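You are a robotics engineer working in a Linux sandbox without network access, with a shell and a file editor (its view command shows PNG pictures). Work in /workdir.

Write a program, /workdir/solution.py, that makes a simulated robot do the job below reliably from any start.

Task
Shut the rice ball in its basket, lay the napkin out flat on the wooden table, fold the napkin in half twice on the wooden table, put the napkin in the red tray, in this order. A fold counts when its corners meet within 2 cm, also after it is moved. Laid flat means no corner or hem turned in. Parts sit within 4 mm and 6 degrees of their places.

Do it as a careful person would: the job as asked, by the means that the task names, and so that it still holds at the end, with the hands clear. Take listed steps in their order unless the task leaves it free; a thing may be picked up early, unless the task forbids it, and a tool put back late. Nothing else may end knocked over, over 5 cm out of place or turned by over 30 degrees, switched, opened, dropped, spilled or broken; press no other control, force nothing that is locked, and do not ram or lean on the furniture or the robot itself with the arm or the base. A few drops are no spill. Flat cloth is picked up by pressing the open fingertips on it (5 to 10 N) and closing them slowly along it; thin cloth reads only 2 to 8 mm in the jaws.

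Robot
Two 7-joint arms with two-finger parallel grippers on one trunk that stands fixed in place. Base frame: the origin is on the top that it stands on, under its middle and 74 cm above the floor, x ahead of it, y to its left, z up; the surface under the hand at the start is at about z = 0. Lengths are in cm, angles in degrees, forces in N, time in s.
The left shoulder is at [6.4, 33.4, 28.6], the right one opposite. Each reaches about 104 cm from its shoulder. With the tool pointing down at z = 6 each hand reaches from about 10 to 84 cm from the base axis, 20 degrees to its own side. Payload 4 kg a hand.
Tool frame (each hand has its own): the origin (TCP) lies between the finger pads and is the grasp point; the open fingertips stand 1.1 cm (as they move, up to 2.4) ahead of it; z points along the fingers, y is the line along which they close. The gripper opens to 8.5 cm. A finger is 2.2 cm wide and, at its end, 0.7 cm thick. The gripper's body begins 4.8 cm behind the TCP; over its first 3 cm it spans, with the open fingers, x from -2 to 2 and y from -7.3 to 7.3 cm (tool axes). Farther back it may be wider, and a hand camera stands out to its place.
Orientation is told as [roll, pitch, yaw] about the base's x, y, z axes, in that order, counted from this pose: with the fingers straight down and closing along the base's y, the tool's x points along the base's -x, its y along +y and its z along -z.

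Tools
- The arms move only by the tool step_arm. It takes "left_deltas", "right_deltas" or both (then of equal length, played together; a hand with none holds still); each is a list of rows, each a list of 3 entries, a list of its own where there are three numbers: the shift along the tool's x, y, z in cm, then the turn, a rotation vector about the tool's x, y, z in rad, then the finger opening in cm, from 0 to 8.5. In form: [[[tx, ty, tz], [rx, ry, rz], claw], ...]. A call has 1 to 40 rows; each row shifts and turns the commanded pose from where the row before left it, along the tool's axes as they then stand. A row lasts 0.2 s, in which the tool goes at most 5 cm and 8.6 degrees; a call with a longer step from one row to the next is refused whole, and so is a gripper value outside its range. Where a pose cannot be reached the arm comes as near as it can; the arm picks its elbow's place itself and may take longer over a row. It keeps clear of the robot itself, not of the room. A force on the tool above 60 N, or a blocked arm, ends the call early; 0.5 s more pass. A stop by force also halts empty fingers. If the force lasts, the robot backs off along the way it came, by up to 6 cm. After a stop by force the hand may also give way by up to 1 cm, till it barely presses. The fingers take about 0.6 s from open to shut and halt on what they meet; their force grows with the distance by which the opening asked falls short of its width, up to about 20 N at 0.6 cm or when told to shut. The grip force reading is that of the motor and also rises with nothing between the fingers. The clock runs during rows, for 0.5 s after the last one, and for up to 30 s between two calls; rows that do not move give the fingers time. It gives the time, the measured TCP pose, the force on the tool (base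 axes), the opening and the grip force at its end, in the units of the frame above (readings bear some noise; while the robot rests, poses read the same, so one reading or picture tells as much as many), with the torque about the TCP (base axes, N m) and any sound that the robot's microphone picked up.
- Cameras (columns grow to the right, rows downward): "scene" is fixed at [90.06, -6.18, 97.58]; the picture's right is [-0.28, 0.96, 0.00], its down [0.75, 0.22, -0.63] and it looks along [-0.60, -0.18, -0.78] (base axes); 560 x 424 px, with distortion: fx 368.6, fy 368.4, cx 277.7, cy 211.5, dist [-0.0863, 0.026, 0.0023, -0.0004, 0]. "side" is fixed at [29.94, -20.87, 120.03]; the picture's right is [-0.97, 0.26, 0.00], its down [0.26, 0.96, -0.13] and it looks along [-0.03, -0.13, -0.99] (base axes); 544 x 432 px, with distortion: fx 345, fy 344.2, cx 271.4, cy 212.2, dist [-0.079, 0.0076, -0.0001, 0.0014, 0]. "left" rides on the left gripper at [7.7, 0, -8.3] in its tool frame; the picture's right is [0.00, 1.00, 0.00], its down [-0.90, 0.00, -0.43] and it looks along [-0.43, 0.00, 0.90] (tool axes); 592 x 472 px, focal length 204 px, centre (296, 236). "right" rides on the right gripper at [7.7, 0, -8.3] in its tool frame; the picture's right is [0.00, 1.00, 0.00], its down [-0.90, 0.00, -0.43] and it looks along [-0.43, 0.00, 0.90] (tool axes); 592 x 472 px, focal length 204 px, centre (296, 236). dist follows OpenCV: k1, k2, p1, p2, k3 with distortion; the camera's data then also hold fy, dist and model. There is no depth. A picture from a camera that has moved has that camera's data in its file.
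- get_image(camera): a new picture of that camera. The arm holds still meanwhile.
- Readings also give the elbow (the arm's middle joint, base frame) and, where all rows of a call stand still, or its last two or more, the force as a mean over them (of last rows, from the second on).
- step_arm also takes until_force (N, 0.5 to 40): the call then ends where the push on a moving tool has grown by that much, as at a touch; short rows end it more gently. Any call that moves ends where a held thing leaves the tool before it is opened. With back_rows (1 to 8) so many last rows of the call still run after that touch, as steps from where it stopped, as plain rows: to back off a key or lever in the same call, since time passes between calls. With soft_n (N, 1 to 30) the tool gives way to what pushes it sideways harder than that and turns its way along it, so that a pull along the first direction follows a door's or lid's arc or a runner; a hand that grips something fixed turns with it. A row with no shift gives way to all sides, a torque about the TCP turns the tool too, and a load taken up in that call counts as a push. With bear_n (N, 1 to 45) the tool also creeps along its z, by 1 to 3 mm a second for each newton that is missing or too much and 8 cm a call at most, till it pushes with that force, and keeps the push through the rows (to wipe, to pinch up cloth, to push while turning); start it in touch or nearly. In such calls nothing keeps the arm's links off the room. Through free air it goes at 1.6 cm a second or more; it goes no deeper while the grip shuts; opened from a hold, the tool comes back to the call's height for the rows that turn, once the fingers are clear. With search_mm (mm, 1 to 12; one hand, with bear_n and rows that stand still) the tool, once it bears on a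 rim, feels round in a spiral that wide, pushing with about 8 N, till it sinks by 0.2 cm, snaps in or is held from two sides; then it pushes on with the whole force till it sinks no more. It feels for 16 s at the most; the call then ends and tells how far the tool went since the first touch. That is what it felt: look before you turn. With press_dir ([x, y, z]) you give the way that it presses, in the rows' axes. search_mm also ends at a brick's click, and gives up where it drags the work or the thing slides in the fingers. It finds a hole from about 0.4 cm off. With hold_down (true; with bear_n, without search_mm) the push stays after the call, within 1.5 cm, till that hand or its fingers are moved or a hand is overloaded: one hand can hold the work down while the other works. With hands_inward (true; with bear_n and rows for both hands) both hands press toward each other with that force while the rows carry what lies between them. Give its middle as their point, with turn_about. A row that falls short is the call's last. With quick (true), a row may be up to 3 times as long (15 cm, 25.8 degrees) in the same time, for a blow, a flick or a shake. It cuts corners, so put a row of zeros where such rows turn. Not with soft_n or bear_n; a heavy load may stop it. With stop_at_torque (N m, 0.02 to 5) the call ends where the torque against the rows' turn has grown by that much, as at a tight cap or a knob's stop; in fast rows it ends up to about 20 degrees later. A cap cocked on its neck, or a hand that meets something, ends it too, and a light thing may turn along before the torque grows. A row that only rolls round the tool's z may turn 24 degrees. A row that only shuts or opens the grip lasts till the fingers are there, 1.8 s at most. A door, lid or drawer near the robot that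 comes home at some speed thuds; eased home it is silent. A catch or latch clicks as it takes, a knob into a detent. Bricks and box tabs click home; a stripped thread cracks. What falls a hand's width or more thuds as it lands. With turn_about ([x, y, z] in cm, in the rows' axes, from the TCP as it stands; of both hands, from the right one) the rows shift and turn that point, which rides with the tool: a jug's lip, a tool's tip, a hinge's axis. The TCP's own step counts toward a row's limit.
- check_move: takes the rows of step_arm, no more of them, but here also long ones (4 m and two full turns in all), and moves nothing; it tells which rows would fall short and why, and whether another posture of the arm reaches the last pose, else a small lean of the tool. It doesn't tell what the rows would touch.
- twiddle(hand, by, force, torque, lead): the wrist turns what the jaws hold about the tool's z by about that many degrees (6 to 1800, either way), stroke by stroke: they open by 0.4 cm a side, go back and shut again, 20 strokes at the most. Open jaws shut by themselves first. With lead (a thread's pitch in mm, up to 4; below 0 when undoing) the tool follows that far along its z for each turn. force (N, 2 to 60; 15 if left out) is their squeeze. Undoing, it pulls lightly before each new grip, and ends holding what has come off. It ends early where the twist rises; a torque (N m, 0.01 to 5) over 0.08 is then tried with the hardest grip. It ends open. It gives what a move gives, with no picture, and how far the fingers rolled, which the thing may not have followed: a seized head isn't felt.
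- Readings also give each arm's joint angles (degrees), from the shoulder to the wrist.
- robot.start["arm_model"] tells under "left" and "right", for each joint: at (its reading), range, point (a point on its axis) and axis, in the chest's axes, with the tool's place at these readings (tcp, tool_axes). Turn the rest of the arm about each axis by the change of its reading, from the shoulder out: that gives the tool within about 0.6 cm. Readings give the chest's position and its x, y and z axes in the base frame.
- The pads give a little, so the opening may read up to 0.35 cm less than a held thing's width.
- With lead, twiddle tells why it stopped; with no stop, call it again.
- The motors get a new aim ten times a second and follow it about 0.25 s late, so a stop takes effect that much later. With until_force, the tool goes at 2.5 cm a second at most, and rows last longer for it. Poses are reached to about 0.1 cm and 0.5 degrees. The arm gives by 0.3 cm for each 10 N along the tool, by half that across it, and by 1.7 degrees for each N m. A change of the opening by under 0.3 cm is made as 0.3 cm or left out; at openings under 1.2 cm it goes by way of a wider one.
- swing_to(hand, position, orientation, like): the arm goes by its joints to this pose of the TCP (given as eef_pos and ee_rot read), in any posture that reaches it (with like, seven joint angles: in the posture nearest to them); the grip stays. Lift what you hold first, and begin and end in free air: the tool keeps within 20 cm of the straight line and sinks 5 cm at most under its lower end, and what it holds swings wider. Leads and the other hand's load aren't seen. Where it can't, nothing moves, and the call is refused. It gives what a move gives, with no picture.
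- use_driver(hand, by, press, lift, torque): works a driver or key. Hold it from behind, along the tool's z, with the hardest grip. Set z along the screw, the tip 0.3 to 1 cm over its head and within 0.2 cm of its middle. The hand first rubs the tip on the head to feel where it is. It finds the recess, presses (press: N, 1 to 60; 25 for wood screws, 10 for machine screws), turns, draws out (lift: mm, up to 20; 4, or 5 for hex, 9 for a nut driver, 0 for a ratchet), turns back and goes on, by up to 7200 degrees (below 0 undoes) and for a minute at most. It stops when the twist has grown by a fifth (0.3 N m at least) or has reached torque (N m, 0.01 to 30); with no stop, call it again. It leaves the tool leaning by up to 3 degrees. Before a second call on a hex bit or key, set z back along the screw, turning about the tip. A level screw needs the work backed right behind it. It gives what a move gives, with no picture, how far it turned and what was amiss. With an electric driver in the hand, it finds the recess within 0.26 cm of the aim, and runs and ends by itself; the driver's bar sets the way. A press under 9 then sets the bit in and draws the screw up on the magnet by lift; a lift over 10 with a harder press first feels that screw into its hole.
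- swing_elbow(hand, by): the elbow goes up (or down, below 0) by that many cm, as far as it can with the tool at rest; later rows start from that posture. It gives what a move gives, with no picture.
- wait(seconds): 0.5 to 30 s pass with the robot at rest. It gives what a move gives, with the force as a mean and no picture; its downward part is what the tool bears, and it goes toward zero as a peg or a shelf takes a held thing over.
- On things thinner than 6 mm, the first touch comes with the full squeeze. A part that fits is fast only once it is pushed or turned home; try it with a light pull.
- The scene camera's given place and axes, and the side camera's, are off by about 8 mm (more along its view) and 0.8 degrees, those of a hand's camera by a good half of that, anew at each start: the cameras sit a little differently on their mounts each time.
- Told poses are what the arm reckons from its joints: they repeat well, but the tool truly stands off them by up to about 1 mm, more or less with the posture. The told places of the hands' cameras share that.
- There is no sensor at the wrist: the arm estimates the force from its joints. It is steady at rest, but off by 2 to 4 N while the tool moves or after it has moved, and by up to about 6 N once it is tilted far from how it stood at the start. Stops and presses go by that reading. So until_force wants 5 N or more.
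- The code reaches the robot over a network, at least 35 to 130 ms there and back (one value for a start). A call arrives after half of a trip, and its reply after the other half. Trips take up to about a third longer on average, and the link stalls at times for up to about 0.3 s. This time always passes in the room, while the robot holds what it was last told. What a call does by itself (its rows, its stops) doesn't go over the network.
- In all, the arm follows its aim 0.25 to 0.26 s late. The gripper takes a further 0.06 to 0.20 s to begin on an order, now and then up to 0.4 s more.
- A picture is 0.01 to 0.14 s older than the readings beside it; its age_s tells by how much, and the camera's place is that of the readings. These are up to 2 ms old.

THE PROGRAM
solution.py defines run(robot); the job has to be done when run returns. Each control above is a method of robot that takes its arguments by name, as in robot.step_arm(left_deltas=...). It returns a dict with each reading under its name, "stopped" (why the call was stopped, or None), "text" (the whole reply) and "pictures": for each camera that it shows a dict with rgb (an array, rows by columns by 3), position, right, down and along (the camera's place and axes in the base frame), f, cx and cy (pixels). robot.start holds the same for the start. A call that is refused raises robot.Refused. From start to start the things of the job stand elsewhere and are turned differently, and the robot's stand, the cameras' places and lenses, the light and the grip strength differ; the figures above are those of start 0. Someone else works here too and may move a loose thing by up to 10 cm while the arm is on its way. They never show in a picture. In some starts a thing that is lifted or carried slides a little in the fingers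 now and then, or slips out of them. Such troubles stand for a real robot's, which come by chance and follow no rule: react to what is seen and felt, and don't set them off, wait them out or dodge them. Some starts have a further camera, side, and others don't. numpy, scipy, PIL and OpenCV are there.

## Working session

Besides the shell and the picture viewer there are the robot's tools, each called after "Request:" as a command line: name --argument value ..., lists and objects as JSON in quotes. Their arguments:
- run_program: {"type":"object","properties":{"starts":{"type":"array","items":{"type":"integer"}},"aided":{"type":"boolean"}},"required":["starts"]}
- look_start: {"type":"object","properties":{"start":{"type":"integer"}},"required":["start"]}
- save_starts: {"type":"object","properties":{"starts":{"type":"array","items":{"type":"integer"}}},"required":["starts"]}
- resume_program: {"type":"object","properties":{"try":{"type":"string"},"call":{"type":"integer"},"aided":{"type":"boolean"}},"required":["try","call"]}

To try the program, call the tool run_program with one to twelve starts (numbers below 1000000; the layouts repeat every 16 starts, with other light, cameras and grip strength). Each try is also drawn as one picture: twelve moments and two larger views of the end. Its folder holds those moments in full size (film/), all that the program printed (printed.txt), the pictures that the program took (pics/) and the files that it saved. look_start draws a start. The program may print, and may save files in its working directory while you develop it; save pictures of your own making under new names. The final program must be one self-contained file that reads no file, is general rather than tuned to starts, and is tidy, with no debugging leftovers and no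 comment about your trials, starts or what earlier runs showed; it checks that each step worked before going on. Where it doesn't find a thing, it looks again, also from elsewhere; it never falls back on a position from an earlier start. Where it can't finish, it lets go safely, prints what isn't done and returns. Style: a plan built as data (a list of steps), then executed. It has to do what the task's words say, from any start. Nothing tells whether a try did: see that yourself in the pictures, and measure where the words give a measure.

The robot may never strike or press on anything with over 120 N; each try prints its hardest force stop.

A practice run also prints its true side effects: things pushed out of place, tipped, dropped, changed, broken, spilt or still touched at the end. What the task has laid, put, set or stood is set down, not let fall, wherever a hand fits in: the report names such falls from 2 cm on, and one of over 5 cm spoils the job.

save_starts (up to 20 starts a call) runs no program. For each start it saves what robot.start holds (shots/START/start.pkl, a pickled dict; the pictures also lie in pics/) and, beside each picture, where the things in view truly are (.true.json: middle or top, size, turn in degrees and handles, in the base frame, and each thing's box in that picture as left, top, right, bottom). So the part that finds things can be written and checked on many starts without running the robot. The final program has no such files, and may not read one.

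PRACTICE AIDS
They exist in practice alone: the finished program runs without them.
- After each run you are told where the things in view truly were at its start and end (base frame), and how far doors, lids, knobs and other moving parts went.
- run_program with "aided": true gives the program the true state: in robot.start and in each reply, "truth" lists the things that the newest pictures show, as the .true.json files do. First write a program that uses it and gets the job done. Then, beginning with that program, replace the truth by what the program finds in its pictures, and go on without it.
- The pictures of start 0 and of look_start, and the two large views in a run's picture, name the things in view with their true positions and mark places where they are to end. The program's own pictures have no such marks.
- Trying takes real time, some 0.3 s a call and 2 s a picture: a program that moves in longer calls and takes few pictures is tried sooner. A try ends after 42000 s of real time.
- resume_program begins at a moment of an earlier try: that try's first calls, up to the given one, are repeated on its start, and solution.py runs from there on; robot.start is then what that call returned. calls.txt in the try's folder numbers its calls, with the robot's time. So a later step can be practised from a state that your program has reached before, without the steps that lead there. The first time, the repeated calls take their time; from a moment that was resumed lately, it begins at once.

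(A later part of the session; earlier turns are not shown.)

```bash
cd /workdir && ls && wc -l src/* && cat src/70_flatten*
```

```text
__pycache__
dev
mont.py
pics
runs
shots
solution.py
src
start0
summ.py
v
   104 src/10_geometry.py
   263 src/20_rig.py
   155 src/30_views.py
   122 src/32_things_view.py
    89 src/35_cloth_view.py
   151 src/36_weave_view.py
   141 src/50_cloth_hands.py
   149 src/60_job.py
   187 src/65_basket.py
   357 src/70_flatten.py
   371 src/80_folds.py
    81 src/90_plan.py
  2170 total


# ---------------------------------------------------------------- laying the napkin out

CORNER_DEPTH = 1.3       # how far inside its tip a corner is taken
HEM_STEP = 9.0           # how far from a corner the crumpled napkin is taken by its hem
KINKED = 1.2             # a corner that falls short by no more than this is bent, but not turned in
HAND_ROOM = 19.0         # the least distance between two hands that hold the cloth and turn

# Turn by turn, how high the front and the rear corner of the half that is to go under may seem to stand.
CORNER_LIMITS = ((0.25, 0.7), (0.25, 0.7), (0.4, 0.7), (0.55, 0.75), (0.75, 0.8), (0.75, 0.8), (0.75, 0.8))

# For a napkin that hangs long, and short: how far the hand has gone and its height, and how far behind it the end then lies.
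Trail = namedtuple("Trail", "path behind")
TRAILS = (Trail(((4.5, 35.0), (9.0, 31.0), (25.5, 26.0), (41.5, 14.0), (46.0, 13.0)), 26.0),
          Trail(((4.0, 21.0), (12.0, 15.0), (28.0, 4.0), (32.0, 3.0)), 21.0))


def fetch_from_tray(job):
    """If an attempt that failed has left the napkin on the tray, lays it down beside that; tells whether it lay there."""
    rig, tray = job.rig, job.tray
    if job.layings == 0:
        return False
    job.rest("right")
    picture = job.picture_over("left", np.maximum(tray.middle - (0.0, 8.0), (34.0, -8.0)), 44.0, 180.0)
    cloth = job.cloth_in(picture, tray.middle - (0.0, 8.0), 28.0, 0.5, beside_tray=False)
    if cloth is None or not tray.covers(cloth.outline, 1.0).any():
        return False
    off_rim = tray.covers(cloth.view.grid, -4.0) | ~tray.covers(cloth.view.grid, 4.0)
    spot = cloth.view.grid.reshape(-1, 2)[(cloth.depth * off_rim).argmax()]
    hand, floor = "left" if tray.middle[1] > 12.0 else "right", TRAY_FLOOR if tray.covers(spot) else 0.0
    start, end = (np.array([job.table.front - 24.0, max(tray.middle[1] - aside, -34.0)]) for aside in (24.0, 42.0))
    grip = {hand: rig.reachable(hand, spot, floor + 0.4, rig.pick_yaw(hand, spot, 0.0, later=[end]))}
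    job.rest(OTHER[hand])
    if hover(rig, grip, DEEP.opening, 6.0) and pinch(rig, grip, DEEP):
        path = ((spot, 36.0), (start, 36.0), ((start + end) / 2, 24.0), (end, 3.0))
        rig.go(hand, *[rig.reachable(hand, place, height, grip[hand].yaw, level=False) for place, height in path], speed=3.0)
        job.places["napkin"] = end
    let_go(rig, [hand])
    log('   MARK fetched', spot, own())  #DEV
    return True


def find_napkin(job):
    """Looks at the napkin from straight above it; it is sought all over if need be."""
    for spot in [job.places["napkin"]] + job.lookouts() if "napkin" in job.places else job.lookouts():
        for _ in range(3):
            spot = np.clip(spot, (12.0, job.table.right + 12.0), (job.table.front - 10.0, 5.0))
            cloth = job.view_cloth(spot, 46.0 if spot[1] > -45.0 else 38.0, 26.0)
            if (cloth is None or job.tray.covers(cloth.middle, 8.0)) and fetch_from_tray(job):
                cloth, spot = None, job.places["napkin"]
            elif cloth is None or dist(cloth.middle, spot) < 7.0:
                break
            else:
                spot = cloth.middle
        if cloth:
            return cloth
    raise Failed("the napkin is not to be seen")


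def take_corners(job, corners, way):
    """Squeezes each corner, given by its tip and the way into the cloth, between the fingertips.

    That draws in the hem, so each hand gives way toward the other as it closes. The hands
    are set so that they can go on to lay the cloth forward (way 1) or backward.
    """
    rig, aims = job.rig, {}
    for hand, (tip, inward) in corners.items():
        spot, yaw, side = tip + inward * CORNER_DEPTH, heading(inward), SIDE[hand]
        other = corners[OTHER[hand]][0] if len(corners) > 1 else rig.pose(OTHER[hand]).tips[:2]
        if not job.has_room(spot) or dist(spot, other) < HAND_ROOM:
            return False
        path = [job.work_place + (ahead, side * NAPKIN / 2) for ahead in (-22.0, 22.0)]
        yaw = rig.pick_yaw(hand, spot, yaw, wrap(-side * (90.0 + 45.0 * way) - yaw), path)
        aims[hand] = rig.reachable(hand, spot, 0.0, yaw)
    for within in (1.5, 2.5):
        hover(rig, aims, CORNER.opening, 10.0)
        grips = dict(aims)
        for hand, (tip, _) in corners.items():
            cloth = job.cloth_below(hand)
            corner = cloth and cloth.corner_at(tip, within)
            log('   CORNER', hand, tip, corner and (corner.tip - tip) * 10)  #DEV
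            if corner:
                grips[hand] = aims[hand].shifted(corner.tip - tip)
            elif cloth is None or np.linalg.norm(cloth.outline - tip, axis=1).min() > 2.0:
                return False
        left, right = ((grips.get(h) or rig.pose(h)).tips[:2] for h in HANDS)
        give = unit(right - left) * 0.75 * (CORNER_DEPTH + FINGER_WIDTH / 2)
        if pinch(rig, grips, CORNER, {"left": give, "right": -give}):
            return True
        let_go(rig, grips)
    return False


def lay_curtain(job, way):
    """Lets the napkin hang from the hem between the hands and lays it down, forward (way 1) or backward.

    Backward, it is drawn up over the table's front edge, which combs out corners that are turned under.
    """
    pair = Pair(job.rig, left=-45.0 * way, right=45.0 * way)
    end = job.work_place + (way * (NAPKIN / 2 - 1.0), 0.0)
    run = NAPKIN + 4.5 if way > 0 else job.table.front + 5.0 - end[0]
    pair.hang(end - (way * run, 0.0), NAPKIN + 0.5, -90.0, min(pair.width, 28.0))
    pair.tighten(NAPKIN - 1.8)
    if way > 0:
        pair.lay(way, run)
    else:
        pair.follow(way, ((1.0, 28.0), (13.0, 25.0), (26.0, 16.0), (run - 1.5, 2.5), (run, 0.3)))


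def corner_grip(cloth, point):
    """The tip and the way into the cloth at a corner of the outline, true or not."""
    corner = cloth.corner_at(point)
    if corner:
        return corner.tip, unit(corner.u + corner.v)
    near = cloth.mask & (np.linalg.norm(cloth.view.grid - point, axis=-1) < 5.0)
    return point, unit(cloth.view.grid[near].mean(0) - point)


def lift_by_hem(job):
    """Takes the napkin by a hem, a little way from its best corner; gives whether that hem is blue, or None."""
    rig, cloth = job.rig, job.cloth
    line, choices = cloth.outline, []
    for corner in cloth.corners:
        at = np.linalg.norm(line - corner.tip, axis=1).argmin()
        for sense, hem, blue in ((1, corner.u, corner.blue[0]), (-1, corner.v, corner.blue[1])):
            middle, along = fit_line(line[(at + sense * (int(10 * HEM_STEP) + np.arange(-25, 25))) % len(line)])
            straight = (middle - corner.tip) @ hem - 2 * abs(cross(hem, middle - corner.tip)) + 5 * along @ hem
            inward = left_of(along) * sense
            spot = middle + inward * 1.8
            if job.has_room(spot):
                choices.append((60 * corner.match + straight, spot, inward, blue))
    if not choices:
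        free = [spot for spot in cloth.view.grid[cloth.depth > 1.5][::20] if job.has_room(spot)]
        if not free:
            raise Failed("the napkin lies where no hand can take it")
        choices = [(0.0, min(free, key=lambda spot: dist(spot, job.work_place)), toward(90.0), 0)]
    _, spot, inward, blue = max(choices, key=lambda choice: choice[0])
    grip = rig.reachable("right", spot, 0.0, rig.pick_yaw("right", spot, heading(inward)))
    log('   Q', spot, 'blue', blue)  #DEV
    hover(rig, {"right": grip}, DEEP.opening, 6.0)
    return blue if pinch(rig, {"right": grip}, DEEP) else None


def trail_napkin(job, trail):
    """Lets the napkin hang from the right hand and trails it over the table; gives where its end should lie."""
    rig, held = job.rig, job.rig.pose("right")
    job.rest("left")
    arm, start = rig.arms["right"], job.work_place + (-3.0, 15.0)
    arc = [arm.base + 28.0 * toward(bearing) for bearing in np.arange(arm.bearing(held.p), 10.0, 35.0)]
    places = arc or [held.p[:2]]
    yaws = np.linspace(held.yaw, 180.0, len(places) + 1)
    rig.go("right", held.shifted(z=17.0), *[pose(p, 50.0, yaw) for p, yaw in zip(places, yaws)],
           tip_pose(start, 43.0, 180.0), speed=4.5)
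    rig.raise_elbow("right")
    nap('hang')  #DEV
    rig.go("right", *[tip_pose(start - (0.0, gone), height, 180.0) for gone, height in trail.path], speed=3.0)
    job.places["napkin"] = start - (0.0, trail.path[-1][0] - trail.behind / 2)
    return start - (0.0, trail.path[-1][0] - trail.behind)


def untangle(job):
    """Opens a crumpled napkin.

    Hung from a hem near one corner, its lowest point is the opposite corner. Stretched
    between the two and laid down, it shows a third corner, next to the second one.
    """
    rig = job.rig
    blue = lift_by_hem(job)
    if blue is None:
        return
    for trail in TRAILS:
        end = trail_napkin(job, trail)
        if not holding(rig, ["right"]):
            return
        cloth = job.cloth_in(job.picture_over("left", end, 30.0, 90.0), end, 22.0)
        if cloth:
            break
    else:
        return
    held = rig.pose("right").tips[:2]
    far = max(cloth.outline, key=lambda point: dist(point, held))
    corner = next((c for c in cloth.corners if dist(c.tip, held) > dist(far, held) - 5.0), None)
    way = 1
    if corner and corner.blue[0] != corner.blue[1]:
        hem, other = (corner.u, corner.v) if corner.blue[0] != blue else (corner.v, corner.u)
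        way = 1 if hem[0] < other[0] else -1
    log('   A', corner and corner.match, corner and corner.blue, 'way', way)  #DEV
    if not take_corners(job, {"left": corner_grip(cloth, corner.tip if corner else far)}, -way):
        return
    pair, run = Pair(rig, left=0.0), 31.0
    pair.hang(job.work_place + (-way * run / 2, 0.0), 30.0, -90.0, min(pair.width, 36.0))
    pair.tighten(42.0)
    pair.lay(way, run, 1.5)
    let_go(rig, ["right"])
    job.places["napkin"] = job.work_place
    cloth = job.cloth_in(job.picture_over("right", job.work_place - (0.0, 7.0), 38.0), job.work_place, 26.0)
    if cloth is None or not holding(rig, ["left"]):
        return
    held = rig.pose("left").tips[:2]
    free = [c for c in cloth.corners if 22.0 < dist(c.tip, held) < 37.0 and min((held - c.tip) * (way, 1)) > 10.0]
    log('   D', [(round(c.match, 2), c.blue) for c in free])  #DEV
    if free and take_corners(job, {"right": corner_grip(cloth, free[0].tip)}, -way):
        lay_curtain(job, -way)


def best_hem(job):
    """The side of the outline whose ends look most like true corners, by the hand that is to take each end."""
    cloth, choices = job.cloth, []
    quad, weave = cloth.quad(), Weave(cloth)
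    matches = [corner.match if corner else 0.2 for corner in map(cloth.corner_at, quad)]
    if weave.whole:
        matches = [min(max(match, 0.6), 1.2 - 0.6 * weave.shortfall(end)) for match, end in zip(matches, quad)]
    for i in range(4):
        for left, right, combed in ((i, i - 1, False), (i - 1, i, True)):
            length = dist(quad[left], quad[right])
            lengthwise = abs(unit(quad[left] - quad[right])[0])
            free = all(job.has_room(quad[k] + unit(cloth.middle - quad[k]) * CORNER_DEPTH) for k in (left, right))
            if 22.0 < length < NAPKIN + 2.5 and quad[left][1] > quad[right][1] - 12.0 and free:
                worth = 2 * min(matches[left], matches[right]) + matches[left] + matches[right]
                choices.append((worth + 0.15 * min(length, NAPKIN - 0.5) - 0.2 * lengthwise + 0.5 * combed, left, right))
    log('   HEMS', np.array(matches) * 10, quad, choices and max(choices))  #DEV
    return dict(zip(HANDS, quad[list(max(choices)[1:])])) if choices else None


def lay_again(job, ends):
    """Takes the napkin by the ends of a hem and lays it down anew, so that the rest is brushed out."""
    way = 1 if cross(ends["right"] - ends["left"], job.cloth.middle - ends["left"]) < 0 else -1
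    if take_corners(job, {hand: corner_grip(job.cloth, end) for hand, end in ends.items()}, way):
        job.places["napkin"] = job.work_place
        lay_curtain(job, way)


def smooth(job):
    """Draws the open napkin a little way by its front or rear hem, which pulls out ridges and ripples."""
    way = -1 if job.cloth.middle[0] > job.work_place[0] - 1.0 else 1
    left, right = job.cloth.ends()[way > 0]
    ahead = left_of(unit(right - left)) * way
    spots = {"left": left + unit(right - left) * 5.0, "right": right + unit(left - right) * 5.0}
    stroke(job.rig, {hand: spot - 2.8 * ahead for hand, spot in spots.items()}, 3.0 * ahead)
    return True


def brush(job, tip, out):
    """Brushes a corner that is turned in back to its place at tip, with one fingertip of a leaning hand, and presses it."""
    rig, hand, opening = job.rig, "left" if tip[1] > job.work_place[1] else "right", 6.0
    job.rest(OTHER[hand])
    for lean in range(20, 37, 2):
        end = pose(tip - out, 0.0, rig.pick_yaw(hand, tip, heading(out) + 90.0), lean * out)
        ahead = end.axes[:, 1] * np.sign(end.axes[:2, 1] @ out)
        end = end._replace(p=end.p - end.axes[:, 2] * SHUT_TIP + ahead * (opening / 2 + FINGER_THICKNESS))
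        if not rig.arms[hand].cramped(end):
            break
    grip = {hand: end.shifted(-5.5 * out, 0.3)}
    if job.has_room(tip - out) and hover(rig, grip, opening):
        rig.fingers(grip, [opening] * 5, bear_n=4.0 + touch_down(rig, grip, opening)[hand])
        end = end.at_height(rig.pose(hand).p[2] + 0.35)
        rig.go(hand, end.shifted(-5.5 * out), end, speed=1.0)
        rig.go(hand, end.shifted(z=-0.8))
        log('   MARK brushed', hand, tip, lean, own(), rig.force(hand))  #DEV
        rig.rise([hand], 6.0)
    job.rest("left")


def brush_corners(job):
    """Brushes out those corners of the open napkin that are turned in; tells whether there were any."""
    weave = Weave(job.cloth)
    ends = [end for end in job.cloth.quad() if weave.whole and KINKED < weave.shortfall(end) < 3.5]
    for end in ends:
        tip = weave.on_table(weave.middle + np.sign(weave.on_cloth(end) - weave.middle) * NAPKIN / 2)
        brush(job, tip, unit(tip - job.cloth.middle))
    return bool(ends)


def tidy_up(job):
    """Lets go of the napkin and, if it lies open, smooths it; tells whether it then lies flat."""
    drop_cloth(job.rig)
    find_napkin(job)
    flat_note(job, 0.9)  #DEV
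    for least, tidy, within in ((0.9, smooth, 0.9), (0.97, smooth, KINKED), (0.97, brush_corners, KINKED)):
        if job.cloth.area < least * NAPKIN ** 2 or dist(job.cloth.middle, job.work_place) > 7.0 or not tidy(job):
            break
        weave = Weave(find_napkin(job))
        flat_note(job, within)  #DEV
        if job.cloth.area > 0.96 * NAPKIN ** 2 and weave.spread_out(within):
            job.phase = weave.middle
            return True
    return False


def lay_out(job):
    """One more attempt at opening the napkin, by the way that fits how it lies."""
    if job.cloth is None:
        find_napkin(job)
    job.layings += 1
    half_open = job.cloth.area > (0.6 if job.layings % 3 else 0.8) * NAPKIN ** 2
    ends = best_hem(job) if half_open and dist(job.cloth.middle, job.work_place) < 14.0 else None
    if ends:
        lay_again(job, ends)
    else:
        untangle(job)
    return tidy_up(job)


def corner_near(job, mark):
    """In cloth coordinates, the top layer's corner near a mark; the flat napkin showed how its corners lie to the checks."""
    return mark + wrap(job.phase - mark, 2 * CHECK)


def corner_shows(job, picture, tip, signs, floor=0.0):
    """Whether a close picture shows that a corner of the top layer is not turned in."""
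    cloth = job.cloth_in(picture, tip, 12.0, floor + 0.4, beside_tray=not floor, least=12.0)
    weave = cloth and Weave(cloth)
    return bool(weave and len(weave.marks) >= 4 and weave.corner_whole(corner_near(job, weave.on_cloth(tip)), signs))


def corner_height(job, signs):
    """How high a corner of the flat napkin stands: seen from farther inside, a raised tip seems to reach farther out."""
    weave, out, sights = Weave(job.cloth), unit(signs), []
    tip = weave.on_table(weave.middle + np.multiply(signs, NAPKIN / 2))
    for inside, height in ((0.0, 29.0), (18.0, 18.0)):
        picture = job.picture_over("right", tip - inside * out, height, 270.0 - 45.0 * signs[0])
        cloth = job.cloth_in(picture, tip, 9.0, least=12.0)
        if cloth is None:
            return np.inf
        sights.append(((cloth.outline @ out).max(), (tip - picture["position"][:2]) @ out / picture["position"][2]))
    reach, slope = np.subtract(*sights)
    log('   MARK height', signs, float(reach / slope), float(slope), corner_truth(tip))  #DEV
    return reach / slope


def turn_flat(job):
    """Turns the flat napkin clockwise by a quarter, with a hand near each of two opposite corners, dodging the tray."""
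    rig, weave, ways = job.rig, Weave(job.cloth), {}
    rear, front = weave.on_table(weave.middle + np.array([[-11.0, 11.0], [11.0, -11.0]]))
    middle, line = (rear + front) / 2, heading(front - rear)
    for hand in HANDS:
        shares = np.linspace(0.0, 1.0, 10)
        lines = line + (-135.0 - line) * shares
        spots = [middle + (job.work_place - middle) * share - np.sin(np.pi * share) * np.array([2.0, 4.5])
                 - SIDE[hand] * toward(now) * (dist(rear, front) / 2 + 0.3 * share) for share, now in zip(shares, lines)]
        yaw = rig.pick_yaw(hand, spots[0], line, lines[-1] - line, spots[-1:])
        ways[hand] = [rig.reachable(hand, spot, 0.0, yaw + now - line) for spot, now in zip(spots, lines)]
    if hover(rig, {h: way[0] for h, way in ways.items()}, 8.0):
        draw_along(rig, ways, 8.0)
    job.places["napkin"] = job.work_place


def choose_lower_half(job):
    """The right half is to go under the left one; while its corners stand up and might be tucked in, the napkin is turned."""
    for front, rear in CORNER_LIMITS:
        if corner_height(job, (1, -1)) < front and corner_height(job, (-1, -1)) < rear:
            return True
        turn_flat(job)
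        if not tidy_up(job):
            break
    return False
```

```bash
cd /workdir && cat src/80_folds*
```

```text
# ---------------------------------------------------------------- folding the napkin and putting it away

FOLD_LINE = -10.5        # the y at which the folded napkin is to lie
OVERHANG = 2.4           # how far it stands out over the table's edge to be taken
EDGE_ROOM = 1.5          # how far beyond that edge the middle of the fingertips is then
HOLD = 2.3               # how far in they reach from the side of the once folded napkin, the strip
STACK_HOLD = 3.2         # and from the side of the twice folded napkin
SLANT = 60.0             # how far the fingers lean as they reach in
POINT_BACK = 12.0        # and how far they point back, which keeps the knuckles off the table's edge
WRIST_ROOM = 26.0        # the least distance between a wrist and its shoulder
LAYERS = 0.14            # the jaws read more than this when they hold more than one layer by its faces
OVERFOLD = 0.9           # the upper half is laid this much too far, since it draws back afterward

# The second fold: the share of the way gone, how far the fingertips are aside of their line, their height,
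# the angle at which the cloth rises toward them, and the hands' kink and twist.
TURN_UP = ((0.02, -0.1, 2.8, 14.0, 0.0, 4.0), (0.16, -0.25, 7.3, 42.0, -10.0, 10.0), (0.33, -0.25, 10.0, 68.0, -22.0, 12.0),
           (0.5, -0.2, 10.5, 92.0, -32.0, 12.0), (0.67, -0.15, 9.7, 112.0, -37.0, 12.0))
TURN_DOWN = ((0.85, -0.1, 6.5, 142.0, -58.0, 5.0), (0.97, 0.0, 2.8, 156.0, -70.0, 0.0), (1.0, 0.0, 1.4, 160.0, -74.0, 0.0))
END_ASIDE = {"left": 0.15, "right": -0.55}

# Into the tray: how far the fingertips are ahead of their first or last place and aside of it, then as above.
LIFT_OFF = ((-0.5, -0.2, 3.0, 15.0, 0.0), (-5.0, -0.2, 10.0, 45.0, 0.0), (-12.0, -0.2, 16.0, 65.0, -10.0),
            (-16.0, -0.2, 20.5, 75.0, -25.0))
LAY_DOWN = ((-18.5, -0.2, 20.0, 75.0, -57.0), (-17.0, -0.2, 16.5, 75.0, -53.0), (-13.5, -0.2, 13.8, 65.0, -42.0),
            (-7.5, -0.2, 9.0, 48.0, -24.0), (-1.8, -0.3, 4.2, 23.0, 3.0), (0.0, -0.4, 2.3, 15.0, 13.0))
DRAW_OUT = ((0.0, -0.4, 2.6, 15.0, 13.0), (1.2, 3.6, 2.6, 10.0, 13.0), (1.2, 4.8, 6.0, 10.0, 13.0),
            (4.0, 4.8, 12.0, 5.0, 13.0))


def measures(cloth, lengths, widths):
    """Whether the outline is a quadrangle with its sides along x and along y within these ranges."""
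    if cloth is None:
        return False
    rear, front = cloth.ends()
    along, across = np.linalg.norm(front - rear, axis=1), [dist(*rear), dist(*front)]
    log('   SIDES', along, np.array(across), 'fill %.3f' % (cloth.area / np.mean(along) / np.mean(across))); mismatch('')  #DEV
    return (lengths[0] < min(along) and max(along) < lengths[1] and widths[0] < min(across) and max(across) < widths[1]
            and 0.93 < cloth.area / np.mean(along) / np.mean(across) < 1.13)


def pinch_middle_line(job, hung):
    """Pinches up both ends of the line that is to be the crease; tells whether both pinches sit on it."""
    rig, grips = job.rig, {}
    ends = Weave(job.cloth).middle_line(2.0)
    line = heading(ends[1] - ends[0])
    for hand, end in zip(HANDS, ends):
        later = [hung + (-SIDE[hand] * NAPKIN / 2, gone) for gone in (0.0, -NAPKIN * 0.7)]
        grips[hand] = rig.reachable(hand, end, 0.0, rig.pick_yaw(hand, end, line, -line, later))
    if not hover(rig, grips, FINE.opening):
        return False
    for hand in HANDS:
        at = rig.pose(hand)
        offset = crease_offset(rig.picture(hand), at, 0.0)
        log('   HOVER', hand, offset)  #DEV
        grips[hand] = at.shifted(offset).at_height(grips[hand].p[2])
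    pinch(rig, grips, FINE)
    errors = [np.linalg.norm(crease_offset(rig.picture(h), rig.pose(h), 1.6)) for h in HANDS]
    log('   ERR', np.array(errors) * 10)  #DEV
    if max(errors) < 0.4 and all(EMPTY < rig.gap(h) < 0.6 for h in HANDS):
        return True
    rig.fingers(HANDS, [3.0])
    rig.rise(HANDS, 4.0)
    aside = toward(line - 90.0)
    stroke(rig, {h: g.tips[:2] + 12.0 * aside for h, g in grips.items()}, 3.0 * aside)
    return False


def fold_once(job):
    """Lifts the napkin by its middle line, so that the halves hang together, and lays it down to the right."""
    rig, run = job.rig, 24.0
    hung = np.array([job.work_place[0], FOLD_LINE - NAPKIN / 4 + 1.0 + run])
    for _ in range(4):
        if pinch_middle_line(job, hung):
            break
        cloth = job.view_cloth(job.cloth.middle, 46.0, 26.0)
        if cloth is None or cloth.area < 0.9 * NAPKIN ** 2 or len(Weave(cloth).marks) < 70:
            return False
    else:
        return False
    job.foldings += 1
    pair, height = Pair(rig), (NAPKIN - FINE.opening) / 2 + 2.4
    pair.hang(pair.middle, height, pair.line, pair.width + 0.3)
    pair.sweep([pair.poses(pair.middle + (hung - pair.middle) * share, height, pair.line * (1 - share))
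                for share in np.linspace(0.2, 1.0, 5)], 3.0)
    for hand in HANDS:
        rig.raise_elbow(hand)
    rig.wait(1.0)
    pair.lay(-1, run, 0.4, speed=2.2)
    rig.fingers(HANDS, [1.5])
    rig.sweep({h: [rig.pose(h).shifted((0.0, -ahead), up) for ahead, up in ((1.5, 1.5), (3.0, 5.0), (3.0, 12.0))]
               for h in HANDS}, 2.5, gap=2.5)
    stack('strip')  #DEV
    if not measures(view_folded(job, np.array([hung[0], FOLD_LINE])), (33.5, 36.9), (16.0, 18.6)):
        return False
    rear, front = job.cloth.ends()
    job.lengths = np.linalg.norm(front - rear, axis=1)
    return corner_lies_out(job, front[0], (1, 1)) and corner_lies_out(job, rear[0], (-1, 1))


def corner_lies_out(job, tip, signs):
    """Whether a corner of the strip's top layer is not turned in, or can be brushed out."""
    def shows():
        return corner_shows(job, job.picture_over("right", tip - 8.0 * unit(signs), 22.0, 225.0), tip, signs)

    if shows():
        return True
    brush(job, tip, unit(signs))
    return shows() and bool(view_folded(job, job.cloth.middle))


def view_folded(job, centre):
    """Looks at the folded napkin, and measures the table's edge beside it."""
    cloth = job.view_cloth(centre, 32.0, 25.0, 0.2, yaw=270.0)
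    if cloth:
        beside = np.r_[cloth.outline[:, 1].min() - np.arange(1.5, 6.0, 0.2), cloth.outline[:, 1].max() + np.arange(1.5, 6.0, 0.2)]
        job.table = job.table._replace(front=front_edge(cloth.view.picture, job.table, beside))
        log('   MARK edge', job.table.front - TRUTH.get('wooden table', {}).get('top', [0])[0] - 39.85)  #DEV
    return cloth


def sides_of(job):
    """By hand, the rear end of each side of the folded napkin and its front end, even if that overhangs."""
    cloth, sides = job.cloth, {}
    for hand, length, rear, front in zip(HANDS, job.lengths, *cloth.ends()):
        along, aside = ((cloth.outline - rear) @ way for way in (unit(front - rear), left_of(unit(front - rear))))
        near_front = (abs(aside) < 2.0) & (abs(along - dist(rear, front) + 2.5) < 1.5)
        way = unit(np.median(cloth.outline[near_front], axis=0) - rear) if near_front.any() else unit(front - rear)
        sides[hand] = rear, rear + way * length
    return sides


def slide_to_edge(job):
    """Strokes the strip along its crease, till its front end stands out over the table's edge."""
    for _ in range(4):
        if not measures(job.cloth, (29.0, 36.9), (16.0, 18.8)):
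            return False
        (_, hem_front), (rear, front) = sides_of(job).values()
        way, shift = unit(front - rear), job.table.front + OVERHANG - hem_front[0]
        log('   MARK shift', float(shift), hem_front, front)  #DEV
        if not -1.5 < front[0] - hem_front[0] < 3.0:
            return False
        if abs(shift) < 0.4:
            return True
        inside, slack = 1.2 * left_of(way), 0.3 * np.sign(shift)
        stroke(job.rig, {"left": rear + 8.0 * way + inside, "right": front - 7.5 * way + inside}, np.array([shift + slack, 0.0]))
        view_folded(job, np.array([job.table.front + OVERHANG - NAPKIN / 2, job.cloth.middle[1]]))
    return False


def flank_pose(rig, hand, xy, height, way, rise=0.0, kink=0.0, twist=0.0):
    """Fingertips at xy, slanting in from the hand's side of a strip that runs along way.

    The hand tilts with the cloth as that rises, and is kinked about the cloth's side. The cloth bends freely
    in these ways; twisted much in its own plane, it would buckle and its layers would part.
    """
    arm, side = rig.arms[hand], SIDE[hand]
    turned = heading(way) - side * POINT_BACK
    turn = pose(xy, height, turned, toward(turned - side * 90.0) * SLANT).turn
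    for axis, angle in (([*way, 0.0], side * kink), ([0.0, 0.0, 1.0], -side * twist), ([*left_of(way), 0.0], -rise)):
        turn = Rotation.from_rotvec(np.multiply(axis, angle), degrees=True) * turn
    wrist_forward = unit(np.cross(turn.apply([0.0, 0.0, 1.0]), [1.0, 0.0, 0.0]))
    for angle in range(30):
        at = Pose.of(np.r_[xy, height], Rotation.from_rotvec(wrist_forward * angle, degrees=True) * turn)
        at = at._replace(p=at.p - at.axes[:, 2] * SHUT_TIP)
        if dist(arm.elbow(at)[0], arm.shoulder) > WRIST_ROOM:
            break
    return at


class Flanks:
    """Both hands at the sides of the napkin's overhanging end, which they take by its faces."""

    def __init__(self, job, hold):
        self.rig, self.sides, self.attitude = job.rig, sides_of(job), ()
        self.way = unit(sum(front - rear for rear, front in self.sides.values()))
        self.out = {h: SIDE[h] * left_of(self.way) for h in HANDS}
        self.spots = {h: front - self.way * (front[0] - job.table.front - EDGE_ROOM) - self.out[h] * hold
                      for h, (_, front) in self.sides.items()}

    def follow(self, stations, speed=1.5, **options):
        """Moves through stations: the fingertips' places by hand, their height, and the angles of the flank pose."""
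        self.attitude = stations[-1][2:]
        return self.rig.sweep({h: [flank_pose(self.rig, h, spots[h], height, self.way, *angles)
                                   for spots, height, *angles in stations] for h in HANDS}, speed, **options)

    def beside(self, spots, ahead, aside):
        return {h: spot + self.way * ahead + self.out[h] * aside for h, spot in spots.items()}

    def take(self):
        """Closes the jaws on both corners; if that fails, it leaves the hands clear of the cloth."""
        rig = self.rig
        way_in = [(self.beside(self.spots, ahead, aside), -1.3) for ahead, aside in ((1.0, 4.5), (0.0, 2.8), (0.0, -1.0))]
        if not rig.travel_all({h: flank_pose(rig, h, way_in[0][0][h], 9.0, self.way) for h in HANDS}, gap=6.0):
            return False
        for hand in HANDS:
            rig.tuck_elbow(hand)
        stack('slid'); log('   MARK abs', own())  #DEV
        if self.follow(way_in, 2.0, until_force=10.0):
            rig.fingers(HANDS, np.linspace(5.3, 1.8, 6), {h: np.r_[self.way * 0.2 + self.out[h], 1.3] for h in HANDS})
            rig.fingers(HANDS, [1.2, 0.0, 0.0])
            log('   PINCH', [rig.gap(h) for h in HANDS]); log('   MARK abs', own()); rel(rig, 'held'); stack('held')  #DEV
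            if all(LAYERS < rig.gap(h) < CRAMMED for h in HANDS):
                return True
        self.release()
        return False

    def release(self):
        """Opens the jaws a little and draws them out to the sides."""
        rig = self.rig
        stack('down'); rel(rig, 'down')  #DEV
        spots, height = {h: rig.pose(h).tips[:2] for h in HANDS}, max(rig.pose(h).tips[2] for h in HANDS) + 0.4
        way_out = [(self.beside(spots, 0.0, aside), height + up, *self.attitude)
                   for aside, up in ((0.0, 0.0), (4.0, 0.0), (5.2, 3.0), (5.2, 10.0))]
        self.follow(way_out[:1], 0.3, gap=max(1.7, *rig.asked.values()))
        self.follow(way_out[1:], 1.2)
        stack('free'); log('   MARK abs', own())  #DEV


def fold_again(job):
    """Takes both overhanging corners of the strip by their faces and turns them over onto the rear corners.

    The lower half may be dragged along on the way, so each hand looks at it before it comes down.
    """
    flanks, before = Flanks(job, HOLD), job.cloth.view.picture
    if not flanks.take():
        view_folded(job, job.cloth.middle)
        return False
    way, rears = flanks.way, {h: rear for h, (rear, _) in flanks.sides.items()}
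    goals = {h: rear + way * ((front - flanks.spots[h]) @ way - OVERFOLD) + flanks.out[h] * (END_ASIDE[h] - HOLD)
             for h, (rear, front) in flanks.sides.items()}

    def part_way(share):
        return {h: spot + (goals[h] - spot) * share for h, spot in flanks.spots.items()}

    def turn_over(path):
        flanks.follow([(flanks.beside(part_way(share), 0.0, aside), *rest) for share, aside, *rest in path])

    turn_over(TURN_UP)
    for hand, place in flanks.beside(rears, 7.5, -3.0).items():
        goals[hand] += way * drift(before, job.rig.picture(hand), place, way)
    log('   GOAL', *[np.r_[(goals[h] - rears[h]) @ way, (flanks.sides[h][1] - flanks.spots[h]) @ way + EDGE_ROOM] for h in HANDS])  #DEV
    turn_over(TURN_DOWN)
    flanks.release()
    job.places["napkin"], job.phase = np.mean(list(goals.values()), axis=0) + way * NAPKIN / 4, -job.phase
    return True


def is_square(cloth):
    """Whether the top layer shows about five by five blue checks in one lattice."""
    marks = Weave(cloth).marks if cloth else []
    log('   SQUARE', len(marks))  #DEV
    return len(marks) >= 18 and np.ptp(marks, axis=0).max() < 11 * CHECK


def lies_square(job):
    """Whether the napkin lies on the table as a square of a quarter of its size."""
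    for shift in (0.0, 2.0):
        cloth = job.view_cloth(job.places["napkin"] + (shift, 0.0), 30.0, 22.0, 0.4)
        if measures(cloth, (15.5, 19.2), (15.5, 19.2)) and is_square(cloth):
            return True
    return False


def corners_meet(job, signs, within, floor=0.0):
    """Whether the layers lie on each other at the open corner, which points along the signs, and the top one lies down.

    The margin that is kept for errors of measurement shrinks as the attempts run out.
    """
    within += 0.05 * max(0, job.foldings - 4)
    weave, out = Weave(job.cloth), unit(signs)
    low, high = np.percentile(weave.on_cloth(job.cloth.outline), [12, 88], axis=0)
    corner = corner_near(job, np.where(np.array(signs) > 0, high, low))
    tip = weave.on_table(corner)
    pictures = [job.picture_over("right", tip + outside * out, 18.0, 225.0) for outside in (-4.5, 1.5)]
    misfit, rise = weave.misfit(corner, signs), highest_edge(pictures, tip - out, 2.0, floor)
    log('   MARK rise', signs, floor, tip, float(rise), corner_truth(tip)); corner_shows(job, pictures[0], tip, signs, floor)  #DEV
    log('   MEET %.2f %.2f' % (misfit, rise), '%.2f' % np.hypot(1.25 * misfit, rise)); stack('meet')  #DEV
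    if V.get('blind'): return blind(job)  #DEV
    return np.hypot(1.25 * misfit, rise) < within and corner_shows(job, pictures[0], tip, signs, floor)


def check_folds(job):
    return lies_square(job) and corners_meet(job, (-1, 1), 1.8)


def shove(job, side, facing, overhang):
    """Presses the wide open fingertips on the folded napkin, and draws one side to the table's edge, to face forward."""
    rig, turn = job.rig, -heading(facing)
    spot, goal = side - 6.5 * facing, np.array([job.table.front + overhang - 6.5, FOLD_LINE])
    grip = tip_pose(spot, 0.4, rig.pick_yaw("right", spot, -turn, turn, [goal]))
    hover(rig, {"right": grip}, 8.2)
    draw_along(rig, {"right": [grip, tip_pose(goal, 0.4, grip.yaw + turn)]}, 8.2)
    job.places["napkin"] = goal - (NAPKIN / 4 - 6.5, 0.0)
    stack('shoved')  #DEV


def turn_square(job):
    """Turns the folded napkin's open side to the front, and sees that the corners still meet."""
    rear, front = job.cloth.ends()
    job.lengths = [(dist(*rear) + dist(*front)) / 2] * 2
    shove(job, (rear[0] + front[0]) / 2, left_of(unit(front[0] - rear[0])), -1.5)
    job.phase = -left_of(job.phase)
    return lies_square(job) and corners_meet(job, (1, 1), 1.6)


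def square_to_edge(job):
    """Slides the folded napkin till its open side stands out over the table's edge."""
    for _ in range(5):
        if not measures(view_folded(job, job.places["napkin"]), (13.0, 19.0), (15.5, 19.0)):
            return False
        (_, left), (_, right) = sides_of(job).values()
        side, facing = (left + right) / 2, left_of(unit(right - left))
        log('   MARK side', side - (job.table.front + OVERHANG, FOLD_LINE), heading(facing))  #DEV
        if abs(side[0] - job.table.front - OVERHANG) < 0.4 and abs(side[1] - FOLD_LINE) < 2.0 and abs(heading(facing)) < 3.0:
            return True
        shove(job, side, facing, OVERHANG)
    return False


def bring_tray(job):
    """Slides the tray behind the napkin, which lies at the table's edge."""
    return slide_tray(job, Tray(np.array([job.table.front - 29.0, -2.5]), 0.0), 1.2)


def take_square(job):
    """Takes the folded napkin by its open side, so that its corners are held together; gives the hands, or None."""
    for _ in range(3):
        if not square_to_edge(job):
            break
        flanks = Flanks(job, STACK_HOLD)
        if flanks.take():
            return flanks
    return None


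def put_in_tray(job):
    """Lifts the folded napkin till it hangs, and lays it down in the tray from the rear to the front."""
    flanks = take_square(job)
    if flanks is None:
        return False
    shift = job.tray.middle + flanks.way * (NAPKIN / 4 - 1.0) - np.mean(list(flanks.spots.values()), axis=0)
    there = {h: spot + shift for h, spot in flanks.spots.items()}

    def stations(spots, path):
        return [(flanks.beside(spots, ahead, aside), *rest) for ahead, aside, *rest in path]

    flanks.follow(stations(flanks.spots, LIFT_OFF) + stations(there, LAY_DOWN[:1]), 2.0)
    job.rig.wait(1.0)
    stack('hung'); log('   MARK held', [job.rig.gap(h) for h in HANDS])  #DEV
    flanks.follow(stations(there, LAY_DOWN[1:]))
    stack('down'); log('   MARK abs', own())  #DEV
    flanks.follow(stations(there, DRAW_OUT[:1]), 0.3, gap=1.5)
    flanks.follow(stations(there, DRAW_OUT[1:]), 1.0)
    stack('tray'); log('   MARK abs', own())  #DEV
    return lies_in_tray(job)


def lies_in_tray(job):
    """Whether the napkin lies within the tray's rim, folded as before."""
    for shift, yaw in ((0.0, None), (3.0, 180.0), (-3.0, 270.0)):
        cloth = job.view_cloth(job.tray.middle + (shift, 0.0), 30.0, 22.0, TRAY_FLOOR + 0.3, yaw=yaw, beside_tray=False)
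        if is_square(cloth) and job.tray.covers(Weave(cloth).places, -1.0).all():
            return corners_meet(job, (1, 1), 1.68, TRAY_FLOOR)
    return False


def clear_tray(job):
    job.cloth = None
    return not fetch_from_tray(job)
```

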